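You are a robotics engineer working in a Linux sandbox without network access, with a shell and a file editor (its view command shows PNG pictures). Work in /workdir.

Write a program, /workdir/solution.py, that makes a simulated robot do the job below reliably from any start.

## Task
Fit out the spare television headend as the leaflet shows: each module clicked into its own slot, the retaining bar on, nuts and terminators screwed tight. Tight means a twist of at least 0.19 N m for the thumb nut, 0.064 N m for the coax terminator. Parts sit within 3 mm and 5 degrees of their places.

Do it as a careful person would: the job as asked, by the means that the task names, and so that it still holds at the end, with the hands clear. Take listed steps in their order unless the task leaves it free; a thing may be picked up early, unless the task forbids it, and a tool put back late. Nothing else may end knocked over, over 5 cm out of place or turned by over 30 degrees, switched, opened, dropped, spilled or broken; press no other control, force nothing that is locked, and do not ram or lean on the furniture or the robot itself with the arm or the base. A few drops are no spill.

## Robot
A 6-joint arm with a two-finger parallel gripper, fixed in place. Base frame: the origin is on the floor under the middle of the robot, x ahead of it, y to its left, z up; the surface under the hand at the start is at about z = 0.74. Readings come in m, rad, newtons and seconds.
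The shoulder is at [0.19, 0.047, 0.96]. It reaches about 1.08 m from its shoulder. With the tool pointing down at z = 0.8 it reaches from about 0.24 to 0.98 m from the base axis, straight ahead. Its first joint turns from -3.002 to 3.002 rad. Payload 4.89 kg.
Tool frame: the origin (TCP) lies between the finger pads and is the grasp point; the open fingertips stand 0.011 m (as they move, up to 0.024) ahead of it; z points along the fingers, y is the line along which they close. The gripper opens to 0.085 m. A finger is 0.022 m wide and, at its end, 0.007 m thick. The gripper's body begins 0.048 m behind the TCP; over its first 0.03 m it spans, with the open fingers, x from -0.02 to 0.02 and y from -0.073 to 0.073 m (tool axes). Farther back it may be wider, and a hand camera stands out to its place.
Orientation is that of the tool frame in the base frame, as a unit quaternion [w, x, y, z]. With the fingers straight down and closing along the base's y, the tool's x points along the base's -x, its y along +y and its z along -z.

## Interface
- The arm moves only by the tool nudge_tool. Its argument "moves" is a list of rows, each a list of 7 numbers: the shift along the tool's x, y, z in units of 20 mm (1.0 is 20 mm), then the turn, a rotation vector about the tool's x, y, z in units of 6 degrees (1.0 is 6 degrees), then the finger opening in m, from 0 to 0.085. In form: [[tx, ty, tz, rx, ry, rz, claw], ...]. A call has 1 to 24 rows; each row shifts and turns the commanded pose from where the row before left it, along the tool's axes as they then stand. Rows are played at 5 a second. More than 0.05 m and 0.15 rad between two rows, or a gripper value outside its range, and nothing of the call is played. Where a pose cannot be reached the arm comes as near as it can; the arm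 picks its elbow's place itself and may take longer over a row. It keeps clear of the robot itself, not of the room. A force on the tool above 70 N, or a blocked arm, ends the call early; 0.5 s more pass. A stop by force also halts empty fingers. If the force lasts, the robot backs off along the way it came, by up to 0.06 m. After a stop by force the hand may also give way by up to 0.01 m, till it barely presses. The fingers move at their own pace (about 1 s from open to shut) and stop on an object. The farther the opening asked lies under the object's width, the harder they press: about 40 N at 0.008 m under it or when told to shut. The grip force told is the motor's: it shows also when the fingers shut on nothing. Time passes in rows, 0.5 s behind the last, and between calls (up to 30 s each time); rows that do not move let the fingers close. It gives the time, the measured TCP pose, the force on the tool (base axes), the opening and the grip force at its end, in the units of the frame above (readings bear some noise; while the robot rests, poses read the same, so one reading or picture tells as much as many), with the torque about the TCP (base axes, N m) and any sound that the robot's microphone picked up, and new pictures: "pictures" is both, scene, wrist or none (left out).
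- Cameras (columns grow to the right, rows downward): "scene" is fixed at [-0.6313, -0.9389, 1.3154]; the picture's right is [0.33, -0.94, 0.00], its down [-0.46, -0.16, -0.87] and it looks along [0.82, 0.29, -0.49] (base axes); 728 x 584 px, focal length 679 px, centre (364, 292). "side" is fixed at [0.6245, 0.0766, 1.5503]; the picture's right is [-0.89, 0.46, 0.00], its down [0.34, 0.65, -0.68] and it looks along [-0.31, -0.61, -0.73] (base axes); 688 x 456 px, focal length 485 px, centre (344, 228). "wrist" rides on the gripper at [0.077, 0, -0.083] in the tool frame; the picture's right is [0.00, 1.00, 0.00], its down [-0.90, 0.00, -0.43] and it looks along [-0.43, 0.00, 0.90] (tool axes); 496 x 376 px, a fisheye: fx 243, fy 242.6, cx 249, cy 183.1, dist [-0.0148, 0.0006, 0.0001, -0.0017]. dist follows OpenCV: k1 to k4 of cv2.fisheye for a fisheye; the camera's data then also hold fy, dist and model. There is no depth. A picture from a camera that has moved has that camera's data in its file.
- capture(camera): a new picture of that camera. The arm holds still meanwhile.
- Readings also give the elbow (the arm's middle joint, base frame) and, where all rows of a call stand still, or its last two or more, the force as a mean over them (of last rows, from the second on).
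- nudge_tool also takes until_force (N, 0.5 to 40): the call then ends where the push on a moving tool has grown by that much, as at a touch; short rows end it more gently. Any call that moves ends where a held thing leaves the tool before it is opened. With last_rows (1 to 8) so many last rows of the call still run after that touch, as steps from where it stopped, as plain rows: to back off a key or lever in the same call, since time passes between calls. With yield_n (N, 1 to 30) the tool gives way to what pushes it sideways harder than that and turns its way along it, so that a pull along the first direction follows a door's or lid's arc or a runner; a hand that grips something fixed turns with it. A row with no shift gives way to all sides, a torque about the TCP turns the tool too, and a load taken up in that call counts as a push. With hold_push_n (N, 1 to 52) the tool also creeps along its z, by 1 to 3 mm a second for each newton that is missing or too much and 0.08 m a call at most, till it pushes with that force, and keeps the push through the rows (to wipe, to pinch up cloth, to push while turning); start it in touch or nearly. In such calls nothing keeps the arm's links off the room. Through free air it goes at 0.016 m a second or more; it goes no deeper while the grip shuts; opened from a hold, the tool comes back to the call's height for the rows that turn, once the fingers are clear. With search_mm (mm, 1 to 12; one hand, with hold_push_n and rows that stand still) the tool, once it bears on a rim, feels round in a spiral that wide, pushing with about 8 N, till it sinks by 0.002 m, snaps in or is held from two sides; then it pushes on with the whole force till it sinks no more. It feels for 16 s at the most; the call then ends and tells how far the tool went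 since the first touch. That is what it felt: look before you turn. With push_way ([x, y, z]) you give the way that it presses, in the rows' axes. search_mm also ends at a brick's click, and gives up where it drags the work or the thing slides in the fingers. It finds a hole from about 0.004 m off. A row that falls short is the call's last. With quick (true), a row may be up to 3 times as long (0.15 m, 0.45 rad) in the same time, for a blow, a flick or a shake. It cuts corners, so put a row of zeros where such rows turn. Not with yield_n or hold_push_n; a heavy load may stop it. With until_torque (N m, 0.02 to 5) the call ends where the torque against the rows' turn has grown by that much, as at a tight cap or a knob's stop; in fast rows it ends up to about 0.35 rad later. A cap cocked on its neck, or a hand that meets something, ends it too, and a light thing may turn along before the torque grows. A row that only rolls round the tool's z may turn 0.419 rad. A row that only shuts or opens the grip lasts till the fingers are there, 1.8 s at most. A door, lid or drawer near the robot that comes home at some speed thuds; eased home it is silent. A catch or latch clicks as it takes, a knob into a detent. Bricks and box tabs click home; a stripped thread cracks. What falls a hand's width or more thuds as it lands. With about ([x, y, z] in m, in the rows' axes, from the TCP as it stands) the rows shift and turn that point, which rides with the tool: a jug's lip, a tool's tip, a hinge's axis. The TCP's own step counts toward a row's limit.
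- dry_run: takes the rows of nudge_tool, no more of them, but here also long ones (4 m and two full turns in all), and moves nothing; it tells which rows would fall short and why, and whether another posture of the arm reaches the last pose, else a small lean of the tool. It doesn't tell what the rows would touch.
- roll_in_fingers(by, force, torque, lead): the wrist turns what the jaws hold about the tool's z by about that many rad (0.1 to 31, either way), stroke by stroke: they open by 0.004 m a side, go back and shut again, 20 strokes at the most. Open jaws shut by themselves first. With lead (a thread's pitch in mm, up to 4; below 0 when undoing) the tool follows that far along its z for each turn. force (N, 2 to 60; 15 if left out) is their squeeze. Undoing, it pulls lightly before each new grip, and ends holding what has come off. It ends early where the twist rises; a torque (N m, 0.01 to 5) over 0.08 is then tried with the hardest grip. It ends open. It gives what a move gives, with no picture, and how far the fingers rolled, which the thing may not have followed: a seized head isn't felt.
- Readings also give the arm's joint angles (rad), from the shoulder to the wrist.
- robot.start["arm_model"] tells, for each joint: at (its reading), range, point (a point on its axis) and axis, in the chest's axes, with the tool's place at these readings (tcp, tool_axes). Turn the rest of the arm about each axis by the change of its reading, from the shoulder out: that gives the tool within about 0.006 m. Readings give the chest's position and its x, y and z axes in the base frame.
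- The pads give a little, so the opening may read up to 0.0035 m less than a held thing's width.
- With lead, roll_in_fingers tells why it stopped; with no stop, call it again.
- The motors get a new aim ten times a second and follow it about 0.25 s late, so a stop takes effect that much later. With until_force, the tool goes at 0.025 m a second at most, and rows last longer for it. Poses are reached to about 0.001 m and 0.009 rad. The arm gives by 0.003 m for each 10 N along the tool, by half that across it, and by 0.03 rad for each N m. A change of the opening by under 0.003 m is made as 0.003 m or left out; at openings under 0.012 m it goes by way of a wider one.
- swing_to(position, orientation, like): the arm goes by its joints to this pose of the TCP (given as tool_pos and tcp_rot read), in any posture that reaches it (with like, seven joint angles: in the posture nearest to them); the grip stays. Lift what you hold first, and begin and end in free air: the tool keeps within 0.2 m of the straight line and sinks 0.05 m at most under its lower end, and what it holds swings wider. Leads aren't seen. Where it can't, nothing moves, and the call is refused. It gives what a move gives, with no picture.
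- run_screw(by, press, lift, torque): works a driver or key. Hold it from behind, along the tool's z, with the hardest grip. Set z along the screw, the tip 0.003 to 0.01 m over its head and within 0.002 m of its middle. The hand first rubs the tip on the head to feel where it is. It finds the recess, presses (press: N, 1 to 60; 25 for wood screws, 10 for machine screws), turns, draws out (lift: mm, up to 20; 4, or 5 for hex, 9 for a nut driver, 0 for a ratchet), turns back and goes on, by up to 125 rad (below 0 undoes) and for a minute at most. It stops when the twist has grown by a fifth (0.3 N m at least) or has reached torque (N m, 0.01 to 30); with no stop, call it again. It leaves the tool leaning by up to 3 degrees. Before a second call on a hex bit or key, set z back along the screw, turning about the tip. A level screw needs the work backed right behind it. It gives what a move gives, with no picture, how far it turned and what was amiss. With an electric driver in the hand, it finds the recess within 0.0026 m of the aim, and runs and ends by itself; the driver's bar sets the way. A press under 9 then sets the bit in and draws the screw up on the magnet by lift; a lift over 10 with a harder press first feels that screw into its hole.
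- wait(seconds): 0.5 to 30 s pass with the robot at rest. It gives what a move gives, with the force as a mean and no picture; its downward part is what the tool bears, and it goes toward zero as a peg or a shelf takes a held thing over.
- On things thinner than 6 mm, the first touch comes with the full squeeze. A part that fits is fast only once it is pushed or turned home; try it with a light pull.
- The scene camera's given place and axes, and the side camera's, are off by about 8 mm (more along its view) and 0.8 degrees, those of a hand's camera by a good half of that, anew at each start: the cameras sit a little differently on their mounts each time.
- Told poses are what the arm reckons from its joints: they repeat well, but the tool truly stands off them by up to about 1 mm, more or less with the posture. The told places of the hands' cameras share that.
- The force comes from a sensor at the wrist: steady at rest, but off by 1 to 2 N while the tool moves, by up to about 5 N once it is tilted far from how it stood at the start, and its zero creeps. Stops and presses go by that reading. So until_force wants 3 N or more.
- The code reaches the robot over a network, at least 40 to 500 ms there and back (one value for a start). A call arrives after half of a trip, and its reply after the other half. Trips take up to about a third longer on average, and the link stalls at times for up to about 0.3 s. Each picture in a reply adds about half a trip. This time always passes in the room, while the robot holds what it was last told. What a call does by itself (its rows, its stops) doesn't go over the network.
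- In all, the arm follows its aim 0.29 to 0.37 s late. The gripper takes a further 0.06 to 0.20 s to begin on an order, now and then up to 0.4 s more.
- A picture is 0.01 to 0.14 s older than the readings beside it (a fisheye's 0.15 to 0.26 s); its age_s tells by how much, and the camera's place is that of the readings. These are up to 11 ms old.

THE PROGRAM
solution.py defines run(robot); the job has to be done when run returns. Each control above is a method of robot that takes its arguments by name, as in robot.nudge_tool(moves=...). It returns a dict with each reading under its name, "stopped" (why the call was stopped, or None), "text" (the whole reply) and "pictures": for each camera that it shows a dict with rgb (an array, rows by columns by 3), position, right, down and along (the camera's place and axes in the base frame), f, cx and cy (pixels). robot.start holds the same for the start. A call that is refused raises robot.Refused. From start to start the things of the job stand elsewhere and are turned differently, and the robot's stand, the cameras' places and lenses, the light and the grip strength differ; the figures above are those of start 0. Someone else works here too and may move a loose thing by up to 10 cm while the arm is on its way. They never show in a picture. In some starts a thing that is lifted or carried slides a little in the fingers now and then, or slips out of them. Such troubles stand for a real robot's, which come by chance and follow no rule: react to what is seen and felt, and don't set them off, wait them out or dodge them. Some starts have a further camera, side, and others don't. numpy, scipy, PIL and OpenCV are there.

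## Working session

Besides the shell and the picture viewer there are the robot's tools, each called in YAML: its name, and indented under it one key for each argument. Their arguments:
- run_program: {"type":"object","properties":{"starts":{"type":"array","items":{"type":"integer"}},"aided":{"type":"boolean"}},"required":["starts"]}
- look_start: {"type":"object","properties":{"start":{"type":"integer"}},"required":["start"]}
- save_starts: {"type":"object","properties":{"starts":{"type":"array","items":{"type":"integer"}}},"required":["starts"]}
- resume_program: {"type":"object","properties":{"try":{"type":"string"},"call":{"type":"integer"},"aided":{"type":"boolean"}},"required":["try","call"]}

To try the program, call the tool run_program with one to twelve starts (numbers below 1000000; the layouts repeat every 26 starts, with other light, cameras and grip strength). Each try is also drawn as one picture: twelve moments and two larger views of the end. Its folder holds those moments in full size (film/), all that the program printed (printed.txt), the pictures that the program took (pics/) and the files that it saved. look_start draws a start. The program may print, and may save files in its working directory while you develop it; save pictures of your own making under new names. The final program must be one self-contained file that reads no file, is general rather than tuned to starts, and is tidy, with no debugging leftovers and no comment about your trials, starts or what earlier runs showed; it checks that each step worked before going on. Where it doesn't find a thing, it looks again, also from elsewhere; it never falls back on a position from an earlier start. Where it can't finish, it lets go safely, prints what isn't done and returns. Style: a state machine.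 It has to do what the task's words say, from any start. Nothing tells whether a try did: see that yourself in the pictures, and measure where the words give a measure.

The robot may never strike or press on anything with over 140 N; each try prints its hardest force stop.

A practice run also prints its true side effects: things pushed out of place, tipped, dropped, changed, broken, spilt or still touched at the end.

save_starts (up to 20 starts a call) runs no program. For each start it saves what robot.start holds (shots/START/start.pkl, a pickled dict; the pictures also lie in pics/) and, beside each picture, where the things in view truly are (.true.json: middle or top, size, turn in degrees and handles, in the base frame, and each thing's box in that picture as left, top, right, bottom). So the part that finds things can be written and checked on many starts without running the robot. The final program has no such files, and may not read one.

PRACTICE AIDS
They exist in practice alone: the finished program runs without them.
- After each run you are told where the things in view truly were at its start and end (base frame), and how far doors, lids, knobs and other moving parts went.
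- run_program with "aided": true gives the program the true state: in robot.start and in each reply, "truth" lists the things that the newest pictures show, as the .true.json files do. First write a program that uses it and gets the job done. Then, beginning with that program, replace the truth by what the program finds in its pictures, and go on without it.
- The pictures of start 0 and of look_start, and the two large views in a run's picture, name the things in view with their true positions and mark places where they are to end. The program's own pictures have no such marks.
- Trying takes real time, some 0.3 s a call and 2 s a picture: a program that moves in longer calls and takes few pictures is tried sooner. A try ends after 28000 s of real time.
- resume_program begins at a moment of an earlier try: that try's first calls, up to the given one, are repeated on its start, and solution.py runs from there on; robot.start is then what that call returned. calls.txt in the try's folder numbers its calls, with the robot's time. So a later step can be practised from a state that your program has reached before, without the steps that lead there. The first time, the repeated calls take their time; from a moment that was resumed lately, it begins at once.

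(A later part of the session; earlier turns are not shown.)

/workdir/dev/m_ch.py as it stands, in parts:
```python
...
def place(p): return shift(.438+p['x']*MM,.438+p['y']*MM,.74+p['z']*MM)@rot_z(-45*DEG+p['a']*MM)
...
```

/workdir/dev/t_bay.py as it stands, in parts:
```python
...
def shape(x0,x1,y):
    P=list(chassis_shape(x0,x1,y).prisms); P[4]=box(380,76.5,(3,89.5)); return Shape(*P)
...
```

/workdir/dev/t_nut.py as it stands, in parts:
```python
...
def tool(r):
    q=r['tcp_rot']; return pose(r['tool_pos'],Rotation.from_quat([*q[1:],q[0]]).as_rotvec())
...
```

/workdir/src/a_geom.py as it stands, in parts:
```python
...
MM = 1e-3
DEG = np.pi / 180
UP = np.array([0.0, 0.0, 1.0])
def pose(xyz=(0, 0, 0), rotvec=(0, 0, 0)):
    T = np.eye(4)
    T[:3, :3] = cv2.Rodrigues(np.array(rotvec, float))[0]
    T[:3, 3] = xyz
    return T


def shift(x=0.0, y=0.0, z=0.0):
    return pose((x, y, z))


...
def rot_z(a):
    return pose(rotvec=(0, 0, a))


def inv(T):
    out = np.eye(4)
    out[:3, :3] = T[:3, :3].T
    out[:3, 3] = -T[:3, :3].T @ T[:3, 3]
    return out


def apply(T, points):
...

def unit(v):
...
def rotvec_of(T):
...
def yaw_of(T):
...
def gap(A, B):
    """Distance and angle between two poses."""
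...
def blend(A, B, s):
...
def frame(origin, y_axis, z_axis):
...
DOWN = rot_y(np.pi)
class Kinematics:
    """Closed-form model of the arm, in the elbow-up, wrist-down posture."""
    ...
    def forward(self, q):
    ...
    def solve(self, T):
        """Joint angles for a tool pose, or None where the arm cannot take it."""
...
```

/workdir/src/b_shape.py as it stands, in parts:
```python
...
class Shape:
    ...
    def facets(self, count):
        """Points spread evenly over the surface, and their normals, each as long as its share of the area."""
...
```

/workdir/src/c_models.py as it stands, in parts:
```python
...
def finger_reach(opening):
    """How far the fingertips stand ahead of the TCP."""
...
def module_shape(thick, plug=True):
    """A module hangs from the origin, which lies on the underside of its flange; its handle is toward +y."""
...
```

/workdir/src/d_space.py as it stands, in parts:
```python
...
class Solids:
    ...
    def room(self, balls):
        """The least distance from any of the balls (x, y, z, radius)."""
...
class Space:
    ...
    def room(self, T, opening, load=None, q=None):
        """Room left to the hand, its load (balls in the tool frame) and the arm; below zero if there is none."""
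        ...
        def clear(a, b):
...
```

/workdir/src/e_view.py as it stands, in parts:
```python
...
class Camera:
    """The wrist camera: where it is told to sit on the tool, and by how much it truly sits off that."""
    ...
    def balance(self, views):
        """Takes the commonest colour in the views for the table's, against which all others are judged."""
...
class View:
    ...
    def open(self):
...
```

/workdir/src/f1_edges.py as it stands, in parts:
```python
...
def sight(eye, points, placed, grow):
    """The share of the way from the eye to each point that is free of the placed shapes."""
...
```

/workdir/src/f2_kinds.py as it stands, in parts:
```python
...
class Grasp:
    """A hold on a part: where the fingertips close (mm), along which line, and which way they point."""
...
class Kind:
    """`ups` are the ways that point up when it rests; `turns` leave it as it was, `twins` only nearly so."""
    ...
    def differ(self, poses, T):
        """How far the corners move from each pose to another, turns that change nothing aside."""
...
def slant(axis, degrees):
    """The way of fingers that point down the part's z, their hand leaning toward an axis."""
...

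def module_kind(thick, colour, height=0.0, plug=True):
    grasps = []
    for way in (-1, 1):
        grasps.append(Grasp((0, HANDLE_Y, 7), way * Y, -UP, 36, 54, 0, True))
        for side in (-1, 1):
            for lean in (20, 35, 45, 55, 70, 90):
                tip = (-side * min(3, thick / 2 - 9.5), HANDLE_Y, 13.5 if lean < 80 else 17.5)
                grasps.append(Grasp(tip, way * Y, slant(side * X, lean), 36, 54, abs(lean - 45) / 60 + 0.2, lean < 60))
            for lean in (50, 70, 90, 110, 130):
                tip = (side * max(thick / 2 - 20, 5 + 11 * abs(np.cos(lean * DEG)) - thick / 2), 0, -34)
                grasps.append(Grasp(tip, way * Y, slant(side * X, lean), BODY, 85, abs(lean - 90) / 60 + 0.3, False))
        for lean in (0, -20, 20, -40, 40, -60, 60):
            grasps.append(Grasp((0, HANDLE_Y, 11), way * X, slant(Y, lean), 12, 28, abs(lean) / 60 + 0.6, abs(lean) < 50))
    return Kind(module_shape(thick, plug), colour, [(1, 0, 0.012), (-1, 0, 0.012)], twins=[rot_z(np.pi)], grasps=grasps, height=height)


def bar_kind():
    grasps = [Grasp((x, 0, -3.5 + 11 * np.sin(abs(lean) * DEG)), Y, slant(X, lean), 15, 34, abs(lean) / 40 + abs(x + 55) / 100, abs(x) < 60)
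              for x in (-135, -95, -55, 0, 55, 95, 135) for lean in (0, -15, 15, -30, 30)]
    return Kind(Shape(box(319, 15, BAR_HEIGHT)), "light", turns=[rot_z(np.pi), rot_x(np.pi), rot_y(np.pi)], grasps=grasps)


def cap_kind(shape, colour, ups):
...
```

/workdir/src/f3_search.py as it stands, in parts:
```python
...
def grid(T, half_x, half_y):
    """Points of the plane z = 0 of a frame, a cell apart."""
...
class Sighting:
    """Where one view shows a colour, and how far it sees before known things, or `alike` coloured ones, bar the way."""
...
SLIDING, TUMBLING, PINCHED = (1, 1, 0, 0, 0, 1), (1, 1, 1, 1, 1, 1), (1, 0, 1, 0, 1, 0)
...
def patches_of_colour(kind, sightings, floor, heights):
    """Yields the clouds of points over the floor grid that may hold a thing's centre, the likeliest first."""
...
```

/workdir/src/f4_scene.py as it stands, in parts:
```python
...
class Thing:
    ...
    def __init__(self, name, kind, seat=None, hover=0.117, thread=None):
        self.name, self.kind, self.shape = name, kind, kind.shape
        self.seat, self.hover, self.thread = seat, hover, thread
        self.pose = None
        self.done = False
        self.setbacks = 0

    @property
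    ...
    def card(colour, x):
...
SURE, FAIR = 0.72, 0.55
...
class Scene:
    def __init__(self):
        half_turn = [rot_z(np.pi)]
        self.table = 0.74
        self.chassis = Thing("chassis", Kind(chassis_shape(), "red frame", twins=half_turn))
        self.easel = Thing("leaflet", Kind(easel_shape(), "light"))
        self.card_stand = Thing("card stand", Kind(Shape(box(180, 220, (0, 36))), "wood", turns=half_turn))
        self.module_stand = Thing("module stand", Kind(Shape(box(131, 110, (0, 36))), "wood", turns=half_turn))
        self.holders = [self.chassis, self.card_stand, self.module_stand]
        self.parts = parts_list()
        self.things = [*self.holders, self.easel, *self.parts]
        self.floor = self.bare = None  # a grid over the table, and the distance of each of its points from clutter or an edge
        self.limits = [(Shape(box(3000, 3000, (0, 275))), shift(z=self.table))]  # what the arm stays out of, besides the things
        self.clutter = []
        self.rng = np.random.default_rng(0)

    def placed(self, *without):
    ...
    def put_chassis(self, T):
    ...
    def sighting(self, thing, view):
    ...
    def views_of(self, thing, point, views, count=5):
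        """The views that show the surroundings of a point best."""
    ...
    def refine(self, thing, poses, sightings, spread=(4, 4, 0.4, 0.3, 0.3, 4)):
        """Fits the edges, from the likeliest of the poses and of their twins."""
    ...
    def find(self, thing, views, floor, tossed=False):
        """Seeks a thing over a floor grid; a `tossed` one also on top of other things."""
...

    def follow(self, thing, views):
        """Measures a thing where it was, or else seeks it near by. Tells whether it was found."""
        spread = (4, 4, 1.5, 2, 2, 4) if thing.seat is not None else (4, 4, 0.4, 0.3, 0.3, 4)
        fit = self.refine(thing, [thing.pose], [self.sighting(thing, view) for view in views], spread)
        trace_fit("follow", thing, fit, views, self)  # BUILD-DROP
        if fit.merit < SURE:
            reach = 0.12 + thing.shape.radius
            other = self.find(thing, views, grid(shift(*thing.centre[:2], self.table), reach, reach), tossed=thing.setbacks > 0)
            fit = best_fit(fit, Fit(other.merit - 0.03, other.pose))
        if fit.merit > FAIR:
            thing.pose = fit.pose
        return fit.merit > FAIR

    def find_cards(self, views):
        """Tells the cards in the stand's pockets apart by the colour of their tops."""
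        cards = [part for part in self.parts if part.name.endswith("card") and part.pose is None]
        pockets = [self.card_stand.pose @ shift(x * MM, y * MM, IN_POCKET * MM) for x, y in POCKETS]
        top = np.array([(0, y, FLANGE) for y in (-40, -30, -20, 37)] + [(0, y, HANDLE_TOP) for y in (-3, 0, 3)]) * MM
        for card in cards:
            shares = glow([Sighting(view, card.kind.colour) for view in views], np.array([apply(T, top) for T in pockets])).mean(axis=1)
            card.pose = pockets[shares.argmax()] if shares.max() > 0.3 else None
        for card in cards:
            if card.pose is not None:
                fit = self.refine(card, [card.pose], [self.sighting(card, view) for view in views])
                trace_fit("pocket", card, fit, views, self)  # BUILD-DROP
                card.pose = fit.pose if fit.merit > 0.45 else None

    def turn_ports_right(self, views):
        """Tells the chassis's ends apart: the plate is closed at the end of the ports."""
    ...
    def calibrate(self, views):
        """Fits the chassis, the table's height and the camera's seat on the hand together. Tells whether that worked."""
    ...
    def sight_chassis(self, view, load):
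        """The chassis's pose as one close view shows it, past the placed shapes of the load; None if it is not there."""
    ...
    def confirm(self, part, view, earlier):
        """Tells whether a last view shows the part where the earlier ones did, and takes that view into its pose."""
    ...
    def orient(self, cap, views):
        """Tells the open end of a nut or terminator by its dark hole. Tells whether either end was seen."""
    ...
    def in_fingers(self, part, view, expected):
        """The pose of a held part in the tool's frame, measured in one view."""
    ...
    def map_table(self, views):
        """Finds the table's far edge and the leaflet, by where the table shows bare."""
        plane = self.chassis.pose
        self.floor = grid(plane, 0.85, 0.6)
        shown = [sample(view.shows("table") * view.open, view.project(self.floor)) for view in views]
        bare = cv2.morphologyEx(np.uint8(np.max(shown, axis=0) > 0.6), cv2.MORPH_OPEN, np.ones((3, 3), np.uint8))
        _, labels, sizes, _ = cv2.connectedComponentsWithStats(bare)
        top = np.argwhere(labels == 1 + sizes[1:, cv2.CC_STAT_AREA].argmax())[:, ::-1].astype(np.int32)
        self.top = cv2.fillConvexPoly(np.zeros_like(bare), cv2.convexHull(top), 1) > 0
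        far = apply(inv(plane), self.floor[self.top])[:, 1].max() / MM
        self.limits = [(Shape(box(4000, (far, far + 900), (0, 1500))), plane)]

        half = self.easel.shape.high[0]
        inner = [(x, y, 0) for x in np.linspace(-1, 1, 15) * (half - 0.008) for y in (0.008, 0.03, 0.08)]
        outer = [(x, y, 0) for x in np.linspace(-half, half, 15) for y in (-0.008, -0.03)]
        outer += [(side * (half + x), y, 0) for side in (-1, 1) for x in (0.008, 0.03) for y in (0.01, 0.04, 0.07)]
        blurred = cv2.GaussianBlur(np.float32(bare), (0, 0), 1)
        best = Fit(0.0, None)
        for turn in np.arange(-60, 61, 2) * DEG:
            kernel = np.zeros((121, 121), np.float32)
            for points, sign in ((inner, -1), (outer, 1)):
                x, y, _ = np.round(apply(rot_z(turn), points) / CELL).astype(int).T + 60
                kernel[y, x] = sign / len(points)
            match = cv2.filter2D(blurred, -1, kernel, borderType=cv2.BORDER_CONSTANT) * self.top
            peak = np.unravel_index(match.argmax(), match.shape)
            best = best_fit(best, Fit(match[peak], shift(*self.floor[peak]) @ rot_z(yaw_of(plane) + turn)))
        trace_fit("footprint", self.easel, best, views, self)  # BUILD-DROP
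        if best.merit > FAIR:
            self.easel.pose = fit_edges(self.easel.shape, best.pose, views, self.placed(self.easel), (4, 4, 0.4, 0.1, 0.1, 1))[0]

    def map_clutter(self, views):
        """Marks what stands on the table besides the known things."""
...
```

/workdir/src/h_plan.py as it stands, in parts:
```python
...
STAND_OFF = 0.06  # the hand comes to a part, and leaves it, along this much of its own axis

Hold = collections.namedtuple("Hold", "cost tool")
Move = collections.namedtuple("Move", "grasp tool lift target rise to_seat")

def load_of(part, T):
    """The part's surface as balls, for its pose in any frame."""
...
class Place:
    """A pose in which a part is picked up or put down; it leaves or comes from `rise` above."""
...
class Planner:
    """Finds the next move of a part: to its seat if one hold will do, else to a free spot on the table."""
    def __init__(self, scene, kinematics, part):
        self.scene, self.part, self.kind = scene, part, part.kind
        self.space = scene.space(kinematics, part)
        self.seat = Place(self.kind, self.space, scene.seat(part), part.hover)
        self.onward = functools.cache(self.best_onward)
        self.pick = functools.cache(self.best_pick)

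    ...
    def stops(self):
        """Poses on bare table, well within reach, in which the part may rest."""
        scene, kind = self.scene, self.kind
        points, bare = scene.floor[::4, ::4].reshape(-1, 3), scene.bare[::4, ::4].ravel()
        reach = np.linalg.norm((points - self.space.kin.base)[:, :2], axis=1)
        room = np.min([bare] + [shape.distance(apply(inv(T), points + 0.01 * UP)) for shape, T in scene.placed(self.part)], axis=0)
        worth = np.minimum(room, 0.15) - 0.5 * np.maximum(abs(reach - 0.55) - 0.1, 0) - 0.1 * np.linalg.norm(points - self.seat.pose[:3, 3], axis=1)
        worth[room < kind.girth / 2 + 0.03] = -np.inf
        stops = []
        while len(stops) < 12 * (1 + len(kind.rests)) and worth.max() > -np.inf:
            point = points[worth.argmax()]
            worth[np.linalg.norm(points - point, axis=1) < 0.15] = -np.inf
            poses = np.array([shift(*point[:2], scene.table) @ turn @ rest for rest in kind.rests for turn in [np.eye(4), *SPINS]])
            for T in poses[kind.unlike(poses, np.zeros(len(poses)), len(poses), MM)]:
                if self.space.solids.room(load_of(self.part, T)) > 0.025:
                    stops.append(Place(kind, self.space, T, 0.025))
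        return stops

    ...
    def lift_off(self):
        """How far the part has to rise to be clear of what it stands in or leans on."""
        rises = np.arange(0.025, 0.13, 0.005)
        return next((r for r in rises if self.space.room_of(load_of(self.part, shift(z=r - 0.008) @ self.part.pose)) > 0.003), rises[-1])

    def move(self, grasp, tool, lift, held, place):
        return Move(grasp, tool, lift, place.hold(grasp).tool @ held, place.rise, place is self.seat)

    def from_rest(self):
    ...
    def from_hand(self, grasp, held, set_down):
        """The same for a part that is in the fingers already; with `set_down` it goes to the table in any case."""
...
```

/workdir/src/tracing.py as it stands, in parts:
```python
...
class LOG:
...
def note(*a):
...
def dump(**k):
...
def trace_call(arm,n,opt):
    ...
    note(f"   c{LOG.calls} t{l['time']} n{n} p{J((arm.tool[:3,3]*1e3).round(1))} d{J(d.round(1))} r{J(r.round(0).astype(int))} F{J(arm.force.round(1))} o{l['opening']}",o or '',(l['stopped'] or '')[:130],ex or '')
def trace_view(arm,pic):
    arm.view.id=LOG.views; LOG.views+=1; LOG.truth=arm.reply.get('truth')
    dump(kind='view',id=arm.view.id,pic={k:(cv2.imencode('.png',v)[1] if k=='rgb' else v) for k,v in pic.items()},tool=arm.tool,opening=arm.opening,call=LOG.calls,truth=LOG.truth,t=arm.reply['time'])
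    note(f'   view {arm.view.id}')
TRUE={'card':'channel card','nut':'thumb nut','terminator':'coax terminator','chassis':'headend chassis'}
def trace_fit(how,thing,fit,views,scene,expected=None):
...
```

View /workdir/dev/a.png

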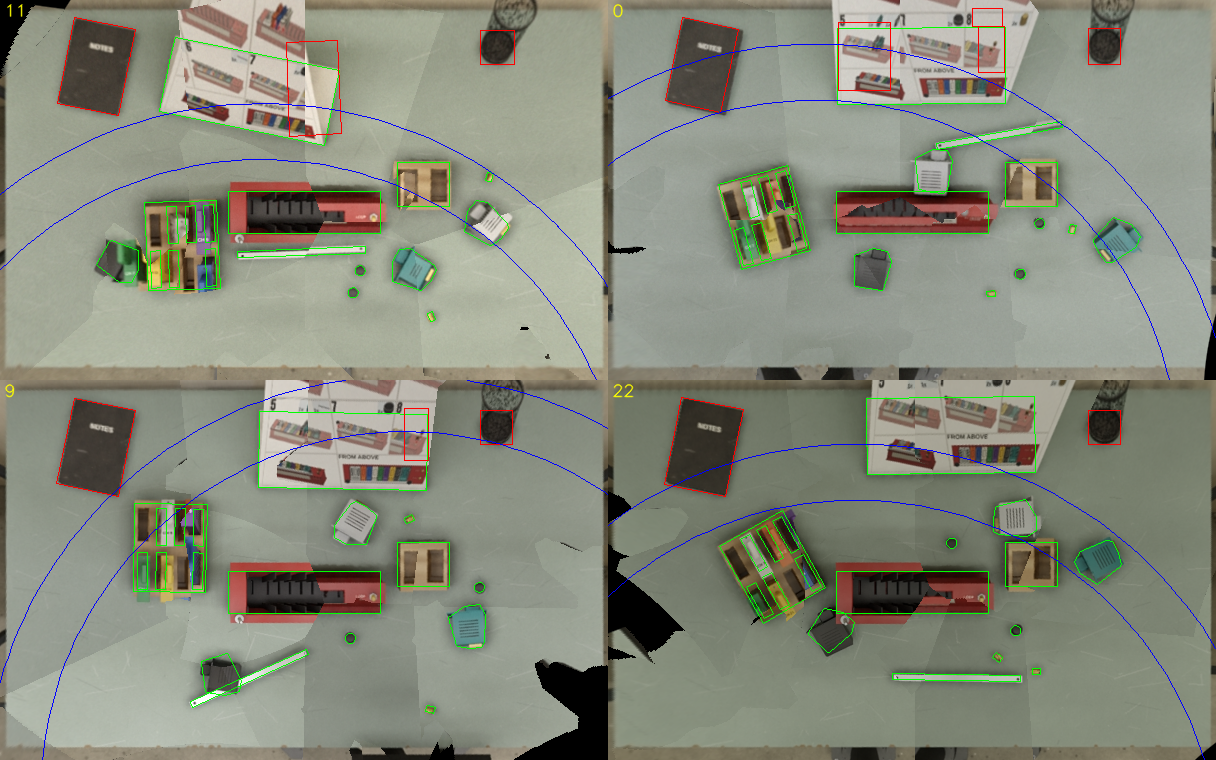

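```bash
cd /workdir; python3 - <<'E'
p='src/f2_kinds.py'; s=open(p).read()
a=s.index('def module_kind'); b=s.index('def bar_kind')
s=s[:a]+'''def module_kind(thick, colour, height=0.0, plug=True):
    """A module is held by its handle, or, on its way to a better hold, by its body."""
    grasps = []
    for way in (-1, 1):
        grasps.append(Grasp((0, HANDLE_Y, 7), way * Y, -UP, 36, 54, 0, True))
        for side in (-1, 1):
            for lean in (20, 35, 45, 55, 70, 90):
                tip = (-side * min(3, thick / 2 - 9.5), HANDLE_Y, 13.5 if lean < 80 else 17.5)
                grasps.append(Grasp(tip, way * Y, slant(side * X, lean), 36, 54, abs(lean - 45) / 60 + 0.2, lean < 60))
            for lean in (-40, -20, 0, 20, 40):
                depth = side * max(thick / 2 - 20, 5 + 11 * np.sin(abs(lean) * DEG) - thick / 2)
                grasps.append(Grasp((depth, 0, -34 - lean / 4), way * Y, slant(side * X, 90 - lean), BODY, 85, abs(lean) / 60 + 0.3, False))
            for lean in (-55, -40, -20):
                depth = side * max(thick / 2 - 20, 5 + 11 * np.sin(abs(lean) * DEG) - thick / 2)
                pointing = -side * np.cos(lean * DEG) * X - np.sin(lean * DEG) * Y
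                grasps.append(Grasp((depth, -17, (FLANGE - BODY) / 2), way * UP, pointing, BODY + FLANGE, 85, abs(lean) / 60 + 0.8, False))
        for lean in (0, -20, 20, -40, 40):
            grasps.append(Grasp((0, HANDLE_Y, 11), way * X, slant(Y, lean), 12, 28, abs(lean) / 60 + 0.6, True))
    return Kind(module_shape(thick, plug), colour, [(1, 0, 0.012), (-1, 0, 0.012)], twins=[rot_z(np.pi)], grasps=grasps, height=height)


'''+s[b:]
open(p,'w').write(s)

p='src/h_plan.py'; s=open(p).read()
s=s.replace('''        self.seat = Place(self.kind, self.space, scene.seat(part), part.hover)
''','''        slack = LET_GO * part.is_module
        self.seat = Place(self.kind, self.space, shift(z=slack) @ scene.seat(part), part.hover - slack)
''')
s=s.replace('''
Hold = collections''','''LET_GO = 0.012  # a module may be let go this far above its seat

Hold = collections''')
s=s.replace('''Move = collections.namedtuple("Move", "grasp tool lift target rise to_seat")''','''Move = collections.namedtuple("Move", "grasp tool lift target to_seat")''')
s=s.replace('''        return Move(grasp, tool, lift, place.hold(grasp).tool @ held, place.rise, place is self.seat)''','''        """The target is the part's pose: in the chassis's frame for its seat, else in the base frame."""
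        target = place.hold(grasp).tool @ held
        return Move(grasp, tool, lift, self.part.seat @ inv(place.pose) @ target if place is self.seat else target, place is self.seat)''')
s=s.replace("stops.append(Place(kind, self.space, T, 0.025))","stops.append(Place(kind, self.space, T, LIFT))").replace("rises = np.arange(0.025, 0.13, 0.005)","rises = np.arange(LIFT, 0.13, 0.005)")
s=s.replace("LET_GO = 0.012","LIFT = 0.025  # a part leaves the table, and comes to it, straight up and down over this height\nLET_GO = 0.012")
open(p,'w').write(s)
E
rm src/f_look.py
cat > src/g_arm.py <<'E'
from h_plan import *  # BUILD-DROP


# --------------------------------------------------------------------------------------------
# The arm
# --------------------------------------------------------------------------------------------
class Setback(Exception):
    """A step did not work; the job looks again and goes on."""


class Dropped(Setback):
    """The held part has left the fingers."""


def tool_pose(reply):
    w, x, y, z = reply["tcp_rot"]
    return pose(reply["tool_pos"], Rotation.from_quat([x, y, z, w]).as_rotvec())


class Arm:
    def __init__(self, robot):
        self.robot = robot
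        self.kin = Kinematics(robot.start)
        self.heard = ""  # every sound since this was last cleared
        self.take(robot.start)
        self.aim = self.tool  # the commanded pose, from which the next row counts
        self.claw = min(self.opening, 0.085)
        self.held_width = None
        self.camera = Camera(robot.start["pictures"]["wrist"], self.tool)

    def take(self, reply):
        self.reply = reply
        self.tool = tool_pose(reply)
        self.q = np.delete(reply["joint angles"], 2)
        self.opening = reply["opening"]
        self.stopped = reply["stopped"] or ""
        self.heard += str(reply.get("heard", ""))
        self.force = np.array(reply.get("mean force", reply["contact_force"]))

    def play(self, poses, still=0, **options):
        """Runs the tool through the poses. Tells whether it got to the end."""
        poses = list(poses)
        poses += [poses[-1] if poses else self.aim] * still
        calls = -(-len(poses) // 24)
        for part in np.array_split(np.arange(len(poses)), calls):
            rows, aim = [], self.aim
            for i in part:
                step, aim = inv(aim) @ poses[i], poses[i]
                rows.append([*(step[:3, 3] / 0.02).tolist(), *(rotvec_of(step) / (6 * DEG)).tolist(), float(self.claw)])
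            extra = {key: value for key, value in options.items() if key != "pictures" or part[-1] == len(poses) - 1}
            self.take(self.robot.nudge_tool(moves=rows, **extra))
            self.aim = aim
            trace_call(self, len(rows), extra)  # BUILD-DROP
            if self.stopped or "hold_push_n" in options:
                self.aim = self.tool
                break
        if self.held_width and self.opening < self.held_width - 5 * MM:
            raise Dropped("it slipped out of the fingers")
        return not self.stopped

    def line(self, goal, step=0.02, **options):
        distance, angle = gap(self.aim, goal)
        count = int(max(distance / step, angle / 0.1)) + 1
        return self.play([blend(self.aim, goal, (i + 1) / count) for i in range(count)], **options)

    def follow(self, route, step, **options):
        """Runs along joint waypoints, easing in and out at each, and comes to rest."""
        poses = []
        for a, b in zip(route, route[1:]):
            fine = [self.kin.forward(q) for q in np.linspace(a, b, 21)]
            length = np.cumsum([0] + [max(np.divide(gap(A, B), (step, 0.125))) for A, B in zip(fine, fine[1:])])
            if length[-1] > 0.01:
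                speeds = np.minimum(1, 0.4 * np.arange(1, int(length[-1]) + 4))
                speeds = np.minimum(speeds, speeds[::-1])
                marks = np.interp(np.cumsum(speeds) / speeds.sum() * length[-1], length, np.linspace(0, 1, 21))
                poses += [self.kin.forward(a + (b - a) * mark) for mark in [*marks, 1]]
        arrived = self.play(poses, still=2, **options)
        if arrived:
            self.aim = blend(self.aim, self.tool, 0.5)
        return arrived

    def touch(self, goal, force):
        """Creeps toward the goal. Tells whether the tool met something on the way."""
        return not self.line(goal, step=1.5 * MM, until_force=force, still=2)

    def grip(self, opening):
        self.claw = opening
        self.play([], still=1)

    def roll(self, thread):
        self.take(self.robot.roll_in_fingers(by=12, torque=thread.torque, lead=thread.pitch))
        self.aim, self.claw = self.tool, self.opening
        trace_call(self, 0, dict(roll=thread))  # BUILD-DROP

    def look(self):
        """The picture that came with the last reply, or a new one."""
        picture = (self.reply.get("pictures") or {}).get("wrist") or self.robot.capture(camera="wrist")["pictures"]["wrist"]
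        view = View(self.camera, picture, self.tool, self.opening)
        trace_view(self, view, picture)  # BUILD-DROP
        return view


class Pilot:
    """Takes the hand and its load through the known scene."""

    def __init__(self, arm, scene):
        self.arm, self.scene = arm, scene
        self.load = None  # the held part's surface, in the tool's frame

    def space(self):
        return self.scene.space(self.arm.kin)

    def travel(self, goals, opening=None, **options):
        """Goes to the first of the goals to which there is a clear way, and returns it; None if there is none."""
        arm, space = self.arm, self.space()
        opening = arm.claw if opening is None else opening
        width = arm.opening if self.load is not None else min(opening, arm.claw)
        for goal in goals:
            route = space.route(arm.q, goal, width, self.load)
            if route is not None:
                if opening < arm.claw:
                    arm.grip(opening)
                if not arm.follow(route, 0.045 if self.load is None else 0.03, **options):
                    raise Setback(f"the arm was stopped: {arm.stopped}")
                if opening > arm.claw:
                    arm.grip(opening)
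                return goal
        return None

    def reach(self, *goals, **options):
        goal = self.travel(goals, **options)
        if goal is None:
            raise Setback("there is no clear way")
        return goal

    def viewpoints(self, target, distance, wish, roll, subject, unlike):
        """Tool poses for a look at the target, each with a cost."""
        arm = self.arm
        directions = [-UP, wish] + [np.array([np.sin(t) * np.cos(a), np.sin(t) * np.sin(a), -np.cos(t)])
                                    for t in np.radians([14, 28, 42, 56]) for a in np.arange(12) * 30 * DEG]
        points = target[None] if subject is None else apply(subject.pose, subject.kind.facets[0][::4])
        others = [] if subject is None else self.scene.placed(subject)
        for direction in directions:
            if any(direction @ unit(target - view.eye) > np.cos(26 * DEG) for view in unlike):
                continue
            eye = target - distance * direction
            cost = np.arccos(min(1, direction @ wish)) + 1.5 * np.mean(sight(eye, points + 0.01 * unit(eye - points), others, 0) < 1)
            for turn in np.arange(12) * 30 * DEG if roll is None else roll + np.radians([0, 20, -20]):
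                T = frame(eye, (np.cos(turn), np.sin(turn), 0), direction) @ inv(arm.camera.mount)
                q = arm.kin.solve(T) if T[2, 2] < -0.45 else None
                if q is not None and q[2] > 0.3:
                    yield cost + 0.12 * np.abs(q - arm.q).max() + 0.3 * np.arccos(-T[2, 2]), T

    def look_at(self, target, distance, wish=-UP, roll=None, subject=None, unlike=()):
        """A list with one view of the target, from another side than those it is to be unlike; empty if there is no way."""
        arm, space = self.arm, self.space()
        opening = arm.claw if self.load is not None else 0.085
        options = [(cost + 0.6 * (far - 1), T) for far in (1, 1.35, 1.9)
                   for cost, T in self.viewpoints(np.asarray(target), far * distance, unit(wish), roll, subject, unlike)]
        goals = (T for _, T in sorted(options, key=lambda option: option[0]) if space.room(T, opening, self.load) > 0.02)
        wanted = dict(pictures="wrist") if opening <= arm.claw else {}
        return [] if self.travel(itertools.islice(goals, 12), opening, **wanted) is None else [arm.look()]

    def look_round(self, target, distance, count, subject=None, wish=-UP):
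        views = []
        for _ in range(count):
            views += self.look_at(target, distance, wish, subject=subject, unlike=views)
        return views
E
cat > src/i_job.py <<'E'
from g_arm import *  # BUILD-DROP

# --------------------------------------------------------------------------------------------
# The job, as a state machine: each state is a method that returns the next one
# --------------------------------------------------------------------------------------------
PATIENCE = 10  # setbacks that are borne for one part
SQUEEZE = 0.010  # the fingers are asked to close by this much more than a part's width
SURVEY = [(-0.42, -0.18), (-0.42, 0.12), (-0.14, 0.15), (0.14, 0.15), (0.42, 0.12), (0.42, -0.18), (0.14, -0.2), (-0.14, -0.2)]
CLOSE_UPS = [(-0.1, (0.5, 0, -1), 0), (-0.08, (0, 0, -1), 90), (0, (0, 0.55, -1), 90),  # where along the chassis, which way, and the roll
             (0.12, (0, 0.3, -1), 90), (0.1, (-0.5, 0, -1), 180), (0.1, (0, -0.1, -1), -90)]
RETRIES = [(0, 0), (0, 0), (1.5, 0), (-1.5, 0), (0, 2), (0, -2), (3, 0), (-3, 0)]  # mm, along and across the chassis


class Job:
    def __init__(self, robot):
        self.robot = robot
        self.arm, self.scene = Arm(robot), Scene()
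        self.pilot = Pilot(self.arm, self.scene)
        self.part = self.scene.chassis  # the thing in work
        self.views = []  # the newest views of it
        self.last_seen = None  # where to look for it first, once it is lost
        self.move = None
        self.held = None  # its pose in the tool's frame, while it is in the fingers
        self.target = None  # the tool's pose that puts it in its place
        self.refuge = None  # the pose to which the hand backs off after a setback
        self.tries = 0

    def run(self):
        state = self.find_chassis
        while state is not None:
            trace_state(self, state)  # BUILD-DROP
            try:
                state = state()
            except (Setback, self.robot.Refused) as trouble:
                state = self.after(trouble)

    # ---- finding the things ----

    def find_chassis(self):
        scene, pilot, chassis = self.scene, self.pilot, self.scene.chassis
        floor = grid(shift(z=scene.table), 1.1, 1.1)
        floor = floor[:, floor[0, :, 0] > -0.4]
        views = [self.arm.look()]
        self.arm.camera.balance(views)
        chassis.pose = None
        bearing = np.arctan2(self.arm.tool[1, 3], self.arm.tool[0, 3])
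        for turn in np.radians([0, 40, -40, 80, -80, 120, -120]):
            for cloud, odds in itertools.islice(patches_of_colour(chassis.kind, [Sighting(views[-1], "red frame")], floor, scene.table * 0 + 0.06), 2):
                near = pilot.look_round(odds @ cloud, 0.4, 3)
                fit = scene.find(chassis, near, floor)
                if fit.merit > 0.5:
                    chassis.pose = fit.pose
                    scene.turn_ports_right(near)
                    self.views = near
                    return self.survey
            views += pilot.look_at(apply(rot_z(bearing + turn), (0.65, 0, scene.table)), 0.5)
            self.arm.camera.balance(views)
        raise Setback("the chassis is not in sight")

    def look_over_table(self):
        scene = self.scene
        return [view for xy in SURVEY for view in self.pilot.look_at(apply(scene.chassis.pose, (*xy, 0)), 0.42)]

    def survey(self):
        scene, chassis = self.scene, self.scene.chassis
        views = self.views + self.look_over_table()
        self.arm.camera.balance(views)
        if not scene.calibrate(views):
            raise Setback("the chassis does not fit its pictures")
        scene.map_table(views)
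        for x, way, roll in CLOSE_UPS:
            views += self.pilot.look_at(apply(chassis.pose, (x, 0, PLATE * MM)), 0.22, chassis.pose[:3, :3] @ way, yaw_of(chassis.pose) + roll * DEG)
        if not scene.calibrate(views):
            raise Setback("the chassis does not fit its pictures")
        self.views = views
        return self.take_stock

    def take_stock(self):
        scene, views = self.scene, self.views
        for stand in (scene.card_stand, scene.module_stand):
            scene.seek(stand, views, scene.floor, 0.4)
        if scene.card_stand.pose is not None:
            above = self.pilot.look_round(scene.card_stand.centre + 0.05 * UP, 0.26, 3)
            scene.find_cards(above)
            views = views + above
        for part in scene.parts:
            if part.pose is None:
                scene.seek(part, views, scene.floor)
        scene.map_clutter(views)
        return self.choose

    def choose(self):
        self.part = next((part for part in self.scene.parts if not part.done), None)
        self.last_seen, self.tries = None, 0
        if self.part is None:
            return self.review
        return self.search if self.part.pose is None else self.inspect

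    def search(self):
        """Looks for the part where it was lost, and then all over the table."""
        scene, part = self.scene, self.part
        part.pose = None
        if self.last_seen is not None:
            spot = np.r_[self.last_seen[:2], scene.table]
            views = self.pilot.look_round(spot + 0.05 * UP, 0.28, 3)
            scene.refresh(spot, views, part)
            if scene.seek_near(part, views, spot):
                return self.inspect
        views = self.look_over_table()
        scene.refresh(None, views, part)
        if scene.seek(part, views, scene.floor) or scene.seek(part, views, scene.floor, tossed=True):
            return self.inspect
        self.last_seen = self.scene.seat(part)[:3, 3] if self.last_seen is None else self.last_seen + scene.rng.normal(size=3) * 0.1
        raise Setback("it is not in sight")

    def inspect(self):
        """Measures the part from close by."""
        scene, part = self.scene, self.part
        self.last_seen = part.centre
        self.views = self.pilot.look_round(part.centre, max(0.18, 1.6 * part.shape.radius), 2, part)
        if not scene.follow(part, self.views):
            return self.search
        if np.linalg.norm(part.centre - self.last_seen) > 0.02:
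            scene.refresh(self.last_seen, self.views, part)
            raise Setback("it is not where it was")
        if part.kind.round:
            axis = part.pose[:3, 2]
            for way in (-1, 1) * int(abs(axis[2]) < 0.7):
                self.views += self.pilot.look_at(part.centre, 0.17, way * axis - 0.9 * UP, subject=part)
            if not scene.orient(part, self.views):
                raise Setback("its ends are not in sight")
        return self.plan

    # ---- picking up and carrying ----

    def plan(self):
        part = self.part
        if self.scene.is_placed(part):
            return self.press if part.is_module else self.take_to_screw if part.thread else self.tick_off
        self.move = Planner(self.scene, self.arm.kin, part).from_rest()
        if self.move is None:
            raise Setback("the hand cannot get at it")
        return self.approach

    def approach(self):
        """Goes to the part and makes sure that it is still there."""
        part, move = self.part, self.move
        self.pilot.reach(move.tool @ shift(z=-STAND_OFF), opening=move.grasp.gape)
        held = inv(move.tool) @ part.pose
        if not self.scene.confirm(part, self.arm.look(), self.views):
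            raise Setback("it is not where it was")
        self.move = move._replace(tool=part.pose @ inv(held))
        return self.grasp

    def grasp(self):
        arm, move = self.arm, self.move
        self.refuge = arm.aim
        arm.line(move.tool @ shift(z=-0.045))
        if not arm.line(move.tool, step=0.004, until_force=6, still=2):
            raise Setback("the fingers met something")
        miss = inv(arm.tool) @ move.tool
        arm.grip(move.grasp.width - SQUEEZE)
        if not -4.5 * MM < arm.opening - move.grasp.width < 2.5 * MM:
            arm.grip(move.grasp.gape)
            raise Setback("the fingers did not close on it")
        self.hold(pose(miss[:3, 3] * PINCHED[:3], rotvec_of(miss) * PINCHED[3:]) @ inv(move.tool) @ self.part.pose)
        return self.lift

    def hold(self, held):
        self.held, self.part.pose = held, None
        self.arm.held_width, self.pilot.load = self.arm.opening, load_of(self.part, held)

    def forget_load(self):
        self.held = self.arm.held_width = self.pilot.load = None

    def release(self):
        """Opens the fingers and draws them back."""
        arm = self.arm
        self.part.pose = arm.tool @ self.held
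        self.forget_load()
        arm.grip(self.move.grasp.gape)
        self.refuge = arm.aim @ shift(z=-STAND_OFF)
        if not arm.line(self.refuge, step=0.008):
            raise Setback("the hand was stopped on leaving it")
        self.refuge = None

    def lift(self):
        arm, start = self.arm, self.arm.aim
        self.refuge = None
        if not arm.line(shift(z=self.move.lift) @ start, step=0.005, until_force=15):
            arm.touch(start, 5)
            self.release()
            raise Setback("it is caught on something")
        return self.carry

    def goal(self):
        return self.scene.chassis.pose @ self.move.target if self.move.to_seat else self.move.target

    def carry(self):
        """Takes the part over its place, and measures it in the fingers."""
        arm, part, move = self.arm, self.part, self.move
        rise = part.hover if move.to_seat else LIFT
        if self.pilot.travel([shift(z=rise) @ self.goal() @ inv(self.held)], pictures="wrist") is None:
            raise Setback("there is no clear way for it")
        self.refuge = arm.aim
        view = arm.look()
        self.hold(self.scene.in_fingers(part, view, self.held))
        if not move.to_seat:
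            self.target = move.target @ inv(self.held)
            return self.put_down
        chassis = self.scene.sight_chassis(view, [(part.shape, arm.tool @ self.held)])
        if chassis is None:
            return self.find_chassis_again
        along, across = RETRIES[self.tries % len(RETRIES)]
        self.target = chassis @ shift(along * MM, across * MM) @ move.target @ inv(self.held)
        self.tries += 1
        return self.insert if part.is_module else self.start_thread if part.thread else self.lay_bar

    def find_chassis_again(self):
        scene, chassis = self.scene, self.scene.chassis
        before = chassis.pose
        views = self.pilot.look_round(chassis.centre, 0.33, 3)
        if scene.follow(chassis, views):
            scene.put_chassis(min((chassis.pose, chassis.pose @ rot_z(np.pi)), key=lambda T: gap(T, before)[1]))
        raise Setback("the chassis is not where it was")

    def plan_again(self):
        """Finds a way on for the part in the fingers; after many tries it is put down to be taken anew."""
        set_down = self.tries > 0 and self.tries % 4 == 0 or self.part.setbacks % 5 == 0
        self.move = Planner(self.scene, self.arm.kin, self.part).from_hand(self.move.grasp, self.held, set_down) or self.move
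        return self.carry

    def height(self):
        """How far the held part stands over its target."""
        return (self.arm.tool @ self.held)[2, 3] - (self.target @ self.held)[2, 3]

    def lower(self, height, force):
        """Goes down until the part is this far over its target. Tells whether it got there untouched."""
        return self.arm.line(shift(z=height) @ self.target, step=0.004, until_force=force, still=2)

    def put_down(self):
        if self.lower(0.006, 4):
            self.arm.touch(shift(z=-0.012) @ self.target, 3)
        self.release()
        self.part.moves += 1
        if self.part.moves % 3 == 0:
            raise Setback("it has been taken anew many times")
        return self.inspect

    # ---- modules ----

    def insert(self):
        arm, space = self.arm, self.pilot.space()
        depth = next((h for h in (0.002, 0.007) if space.room(shift(z=h) @ self.target, arm.opening) > 0), LET_GO)
        arm.line(shift(z=self.part.hover) @ self.target)
        arm.heard = ""
        if not (self.lower(0.085, 6) and not arm.touch(shift(z=0.06) @ self.target, 6) and self.lower(depth, 8)) and self.height() > 0.02:
            raise Setback("it did not go into its slot")
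        self.release()
        self.part.pose = self.scene.seat(self.part)
        return self.press

    def press(self):
        """Pushes a module home with the tips of the shut fingers."""
        arm, part = self.arm, self.part
        top = self.scene.seat(part) @ shift(0, HANDLE_Y * MM, HANDLE_TOP * MM + finger_reach(0))
        over = self.handiest([top @ shift(z=0.03) @ rot_z(k * np.pi / 2) @ DOWN for k in range(4)])
        self.refuge = self.pilot.reach(*over, opening=0.0)
        home = shift(z=-0.03) @ self.refuge
        if not arm.touch(shift(z=-0.005) @ home, 3):
            raise Setback("it is not in its slot")
        first = arm.tool[2, 3] - home[2, 3]
        for force in (25, 38):
            if "snap" not in arm.heard:
                arm.line(shift(z=-0.022) @ home, step=0.002, until_force=force, still=2)
        arm.line(shift(z=0.006) @ home)
        arm.touch(shift(z=-0.005) @ home, 3)
        height = arm.tool[2, 3] - home[2, 3]
        note(f"  press {first * 1e3:.1f} -> {height * 1e3:.1f} {arm.heard}")  # BUILD-DROP
        arm.line(self.refuge)
        if height > (2.5 if "snap" in arm.heard else 1) * MM:
            raise Setback("it did not click home")
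        return self.tick_off

    def handiest(self, goals):
        """Those of the goals that the arm can take, the nearest first."""
        solved = [(self.arm.kin.solve(T), T) for T in goals]
        return [T for _, T in sorted(((np.abs(q - self.arm.q).max(), T) for q, T in solved if q is not None), key=lambda pair: pair[0])]

    # ---- the bar ----

    def feel_for_hole(self):
        down = self.arm.tool[:3, :3].T @ -UP
        self.arm.play([], still=6, hold_push_n=8, search_mm=4, push_way=down.tolist())

    def lay_bar(self):
        arm = self.arm
        arm.line(shift(z=self.part.hover) @ self.target)
        for _ in range(3):
            arm.touch(shift(z=-0.004) @ self.target, 4)
            if self.height() < 0.004:
                self.release()
                return self.inspect
            self.feel_for_hole()
            self.target = shift(z=-self.height()) @ arm.tool
        raise Setback("it did not go over the studs")

    # ---- nuts and terminators ----

    def start_thread(self):
        """Sets the cap on its stud or port."""
        arm, part = self.arm, self.part
        length = part.thread.top * MM - part.seat[2, 3]
        arm.line(shift(z=part.hover) @ self.target)
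        if not arm.touch(self.target, 3):
            raise Setback("it met no thread")
        if self.height() > length - 1.5 * MM:
            self.feel_for_hole()
        note(f"  on thread {self.height() * 1e3:.1f} of {length * 1e3:.1f}")  # BUILD-DROP
        if self.height() > length - 1 * MM or np.linalg.norm((arm.tool - self.target)[:2, 3]) > 5 * MM:
            raise Setback("it did not find its thread")
        return self.screw

    def take_to_screw(self):
        """Takes hold of a cap that sits on its thread already."""
        arm, part, grasp = self.arm, self.part, self.part.kind.grasps[0]
        seat = self.scene.seat(part)
        there = shift(*(part.centre - apply(seat, part.shape.centre))) @ seat
        over = self.handiest([shift(z=0.03) @ there @ turn @ grasp.tool for turn in part.kind.turns])
        self.refuge = self.pilot.reach(*over, opening=grasp.gape)
        self.move = Move(grasp, None, 0, part.seat, True)
        if not arm.line(shift(z=-0.03) @ self.refuge, step=0.004, until_force=6, still=2):
            raise Setback("the fingers met something")
        self.held = inv(arm.tool) @ there
        self.target = seat @ inv(self.held)
        return self.screw

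    def screw(self):
        arm, part, held, target = self.arm, self.part, self.held, self.target
        axis = (arm.tool @ held)[:2, 3]
        self.forget_load()
        part.pose = self.scene.seat(part)
        self.refuge = shift(z=0.04) @ arm.tool
        for _ in range(7):
            arm.roll(part.thread)
            height = arm.tool[2, 3] - target[2, 3]
            note(f"  screw {height * 1e3:.1f} off {((arm.tool[:2, 3] - axis) * 1e3).round(1)}")  # BUILD-DROP
            if arm.stopped or height < -0.006:
                break
            arm.line(frame((*axis, arm.tool[2, 3]), arm.tool[:3, 1], -UP), still=2)
        tight = "rose to the torque" in arm.stopped
        arm.grip(self.move.grasp.gape)
        arm.line(shift(z=0.04) @ arm.tool, step=0.008)
        self.refuge = None
        if not tight or height > 0.003:
            raise Setback("it did not come tight")
        return self.tick_off

    # ---- the end of a step, and of the job ----

    def tick_off(self):
        self.part.done, self.part.pose, self.refuge = True, self.scene.seat(self.part), None
        return self.choose

    def review(self):
        """Looks at the finished headend from above, with the hand well clear of it."""
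        scene = self.scene
        views = self.pilot.look_round(scene.chassis.centre + 0.04 * UP, 0.28, 3)
        for part in scene.parts:
            fit = scene.refine(part, [part.pose], [scene.sighting(part, view) for view in views], (2, 2, 2, 1, 1, 1))
            trace_fit("review", part, fit, views, scene)  # BUILD-DROP
        return self.finish

    def finish(self):
        left = [part.name for part in self.scene.parts if not part.done]
        print("Not done: " + ", ".join(left) if left else "The headend is fitted out.")
        return None

    # ---- setbacks ----

    def after(self, trouble):
        part = self.part
        print(f"{part.name}: {trouble}")
        note(f"!! {part.name}: {trouble}")  # BUILD-DROP
        part.setbacks += 1
        if isinstance(trouble, Dropped):
            self.last_seen = apply(self.arm.tool @ self.held, part.shape.centre)
            self.forget_load()
            self.arm.claw = min(self.move.grasp.gape, 0.085)
        return self.back_off if part.setbacks < PATIENCE + 3 else self.finish

    def back_off(self):
        refuge, self.refuge = self.refuge, None
        self.arm.line(shift(z=0.02) @ self.arm.aim if refuge is None else refuge, step=0.008, until_force=25)
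        if self.part.setbacks >= PATIENCE:
            return self.give_up
        if self.part is self.scene.chassis:
            return self.find_chassis
        if self.held is not None:
            return self.plan_again
        return self.search if self.part.pose is None else self.inspect

    def give_up(self):
        """Puts down what the hand holds, and leaves the hand clear."""
        if self.held is not None:
            self.move = Planner(self.scene, self.arm.kin, self.part).from_hand(self.move.grasp, self.held, True) or self.move
            self.target = self.goal() @ inv(self.held)
            self.pilot.reach(shift(z=LIFT) @ self.target)
            self.arm.touch(shift(z=-0.012) @ self.target, 3)
            self.release()
        self.pilot.travel(shift(z=rise) @ self.arm.aim for rise in (0.15, 0.08, 0.04))
        return self.finish


def run(robot):
    Job(robot).run()
E
python3 - <<'E'
p='/workdir/src/i_job.py'; s=open(p).read()
s=s.replace("scene.table * 0 + 0.06","0.06"); open(p,'w').write(s)
p='/workdir/src/f4_scene.py'; s=open(p).read()
s=s.replace("        self.setbacks = 0\n","        self.setbacks = self.moves = 0\n")
s=s.replace('''    def follow(self, thing, views):''','''    def seek(self, thing, views, floor, least=FAIR, tossed=False):
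        """Tells whether the thing was found, and notes its pose if so."""
        fit = self.find(thing, views, floor, tossed)
        if fit.merit > least:
            thing.pose = fit.pose
        return fit.merit > least

    def seek_near(self, part, views, spot):
        """The same for a part that was lost over a spot: it may have fallen into its seat."""
        if np.linalg.norm((self.seat(part)[:2, 3] - spot[:2])) < 0.04:
            seats = [shift(z=rise) @ self.seat(part) for rise in (0.002, 0.007)]
            fit = self.refine(part, seats, [self.sighting(part, view) for view in views], (1, 1, 3, 1, 1, 1))
            trace_fit("at seat", part, fit, views, self)  # BUILD-DROP
            if fit.merit > 0.6:
                part.pose = fit.pose
                return True
        return self.seek(part, views, grid(shift(*spot), 0.25, 0.25), tossed=True)

    def refresh(self, spot, views, without):
        """Measures again the loose things around a spot, or all of them."""
        for thing in [self.card_stand, self.module_stand, *self.parts]:
            if thing is not without and thing.pose is not None and not thing.done:
                near = self.views_of(thing, thing.centre, views, 3)
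                if len(near) > 1 and (spot is None or np.linalg.norm((thing.centre - spot)[:2]) < 0.12 + thing.shape.radius):
                    self.follow(thing, near)

    def is_placed(self, part):
        """Tells whether a part stands in its slot, on the studs or on its thread, home or not."""
        seat = self.seat(part)
        rise = np.clip((part.centre - apply(seat, part.shape.centre))[2], 0, 0.03 if part.is_module else 0.011 if part.thread else 0)
        return part.kind.differ(shift(z=-rise) @ part.pose, seat) < 4.5 * MM

    def follow(self, thing, views):''')
s=s.replace('''        self.limits = [(Shape(box(4000, (far, far + 900), (0, 1500))), plane)]
''','''        self.limits = [(Shape(box(4000, (far, far + 900), (0, 1500))), plane), (Shape(box(3000, 3000, (0, 125))), plane)]
''')
s=s.replace('''        self.clutter = []
        for outline''','''        self.limits, self.clutter = self.limits[:1], []
        for outline''')
s=s.replace('''                card.pose = fit.pose if fit.merit > 0.45 else None
''','''                card.pose = fit.pose if fit.merit > 0.45 else None
        self.follow(self.card_stand, views)
''')
open(p,'w').write(s)
p='/workdir/src/tracing.py'; s=open(p).read()
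s=s.replace('''def trace_view(arm,pic):
    arm.view.id=LOG.views; LOG.views+=1; LOG.truth=arm.reply.get('truth')
    dump(kind='view',id=arm.view.id,''','''def trace_state(job,state):
    note(f"> {state.__name__} {job.part.name if job.part else ''}")
def trace_view(arm,view,pic):
    view.id=LOG.views; LOG.views+=1; LOG.truth=arm.reply.get('truth') or LOG.truth
    dump(kind='view',id=view.id,''').replace("{arm.view.id}","{view.id}")
open(p,'w').write(s)
E
cat > solution.py <<'E'
import sys
sys.path.insert(0, '/workdir/src')
from i_job import *
E
cd dev; export OMP_NUM_THREADS=1; python3 t_plan.py self;  python3 -c "
import sys; sys.path.insert(0,'/workdir'); import solution"; (timeout 280 python3 t_plan.py 0 1 2 4 5 7 > o1 2>&1 &  timeout 280 python3 t_plan.py 9 10 11 16 22 24 > o2 2>&1; wait); cat o1 o2
```

```text
power module 145 [4, 4, 4, 4, 3, 1, 3, -1, 3, 3, 3, -1, 1, 1, 2, 4, 4, 4, 3, 1, 3, -1, 3, 3, 3, -1, 1, 1, 2, 4, 3, 3, 1, 1, 4, 4, 4, 4, 3, 1, 3, -1, 3, 3, 3, -1, 1, 1, 2, 4, 4, 4, 3, 1, 3, -1, 3, 3, 3, -1, 1, 1, 2, 4, 3, 3, 1, 1]
orange card 115 [4, 4, 4, 4, 3, 1, 3, 3, 4, 4, 4, 3, 2, 3, 1, 4, 4, 4, 3, 1, 3, 3, 4, 4, 4, 3, 2, 3, 1, 4, 3, 3, 1, 1, 4, 4, 4, 4, 3, 1, 3, 3, 4, 4, 4, 3, 2, 3, 1, 4, 4, 4, 3, 1, 3, 3, 4, 4, 4, 3, 2, 3, 1, 4, 3, 3, 1, 1]
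blank filler 104 [4, 4, 4, 4, 3, 1, 3, 3, 4, 4, 4, 3, 2, 3, 1, 4, 4, 4, 3, 1, 3, 3, 4, 4, 4, 3, 2, 3, 1, 4, 3, 3, 1, 1, 4, 4, 4, 4, 3, 1, 3, 3, 4, 4, 4, 3, 2, 3, 1, 4, 4, 4, 3, 1, 3, 3, 4, 4, 4, 3, 2, 3, 1, 4, 3, 3, 1, 1]
fan module 133 [4, 4, 4, 4, 3, 1, 3, -1, 3, 3, 3, -1, 1, 1, 1, 4, 4, 4, 3, 1, 3, -1, 3, 3, 3, -1, 1, 1, 1, 4, 3, 3, 1, 1, 4, 4, 4, 4, 3, 1, 3, -1, 3, 3, 3, -1, 1, 1, 1, 4, 4, 4, 3, 1, 3, -1, 3, 3, 3, -1, 1, 1, 1, 4, 3, 3, 1, 1]
retaining bar 124 [5, 5, 5, 5, 5, 5, 5, 5, 5, 5, 5, 5, 5, 5, 5, 5, 5, 5, 5, 5, 5, 5, 5, 5, 5, 5, 5, 5, 5, 5, 5, 5, 5, 5, 5]
left thumb nut 97 [5, 5, 5, 5, 5, 5, 5, 5, 5, 5, 5, 5, 5, 4, 5, 5, 5, 5, 5, 5, 5, 5, 5, 5, 5, 5, 5, 5, 4, 5, 5]
front terminator 55 [4, 4, 5, 5, 5, 5, 5, 5, 5, 5, 5, 4, 4, 5, 5, 6, 4, 5, 5, 5, 5, 5, 5, 5, 5, 5, 4, 4, 5, 5, 6]
0 clutter5 pow:g23g17(4s) ora:g34 blu:g34 whi:g34 gre:g34 pur:g34 yel:g34 bla:g23g17(5s) fan:g22g17(2s) ret:g10 lef:g0 rig:g0 fro:g29g3g0(29s) rea:g14g3g0(31s)
1 clutter4 pow:g57g51(5s) ora:g34 blu:g34 whi:g34 gre:g34 pur:g34 yel:g34 bla:g23g17(5s) fan:g51 ret:g10 lef:g0 rig:g0 fro:g19g0(2s) rea:g29g3g0(36s)
2 clutter2 pow:g17 ora:g34 blu:g34 whi:g34 gre:g34 pur:g34 yel:g34 bla:g51 fan:g57g51(5s) ret:g10 lef:g2g0(4s) rig:g0 fro:g15g3g0(33s) rea:g7g3g0(32s)
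4 clutter3 pow:g18 ora:g34 blu:g34 whi:g34 gre:g34 pur:g34 yel:g34 bla:g23g17(5s) fan:g52g51(4s) ret:g11 lef:g0 rig:g0 fro:g18g0(3s) rea:g14g3g0(30s)
5 clutter3 pow:g51 ora:g34 blu:g34 whi:g34 gre:g34 pur:g34 yel:g34 bla:g23g17(4s) fan:g62g51(4s) ret:g10 lef:g0 rig:g0 fro:g18g0(3s) rea:g18g0(2s)
9 clutter3 pow:g57g51(4s) ora:g0 blu:g0 whi:g17 gre:g0 pur:g0 yel:g0 bla:g9g37(5s) fan:g17 ret:g10 lef:g0 rig:g0 fro:g3g0(2s) rea:g3g0(2s)
10 clutter3 pow:g52 ora:g0 blu:g0 whi:g0 gre:g0 pur:g34 yel:g0 bla:g57g51(4s) fan:g57g51(3s) ret:g11 lef:g0 rig:g0 fro:g14g3g0(24s) rea:g29g3g0(22s)
11 clutter3 pow:g62g51(4s) ora:g34 blu:g34 whi:g34 gre:g34 pur:g34 yel:g34 bla:g57g51(6s) fan:g23g16(4s) ret:NONE lef:g0 rig:g0 fro:NONE rea:g14g3g0(30s)
16 clutter4 pow:g52 ora:g34 blu:g34 whi:g34 gre:g34 pur:g34 yel:g34 bla:g57g51(5s) fan:g56g51(3s) ret:g10 lef:g0 rig:g2g0(3s) fro:g18g0(2s) rea:g15g3g0(29s)
22 clutter2 pow:NONE ora:g34 blu:g34 whi:g34 gre:g34 pur:g34 yel:g34 bla:g23g17(4s) fan:g52 ret:g10 lef:g0 rig:g0 fro:g29g3g0(30s) rea:g3g0(3s)
```

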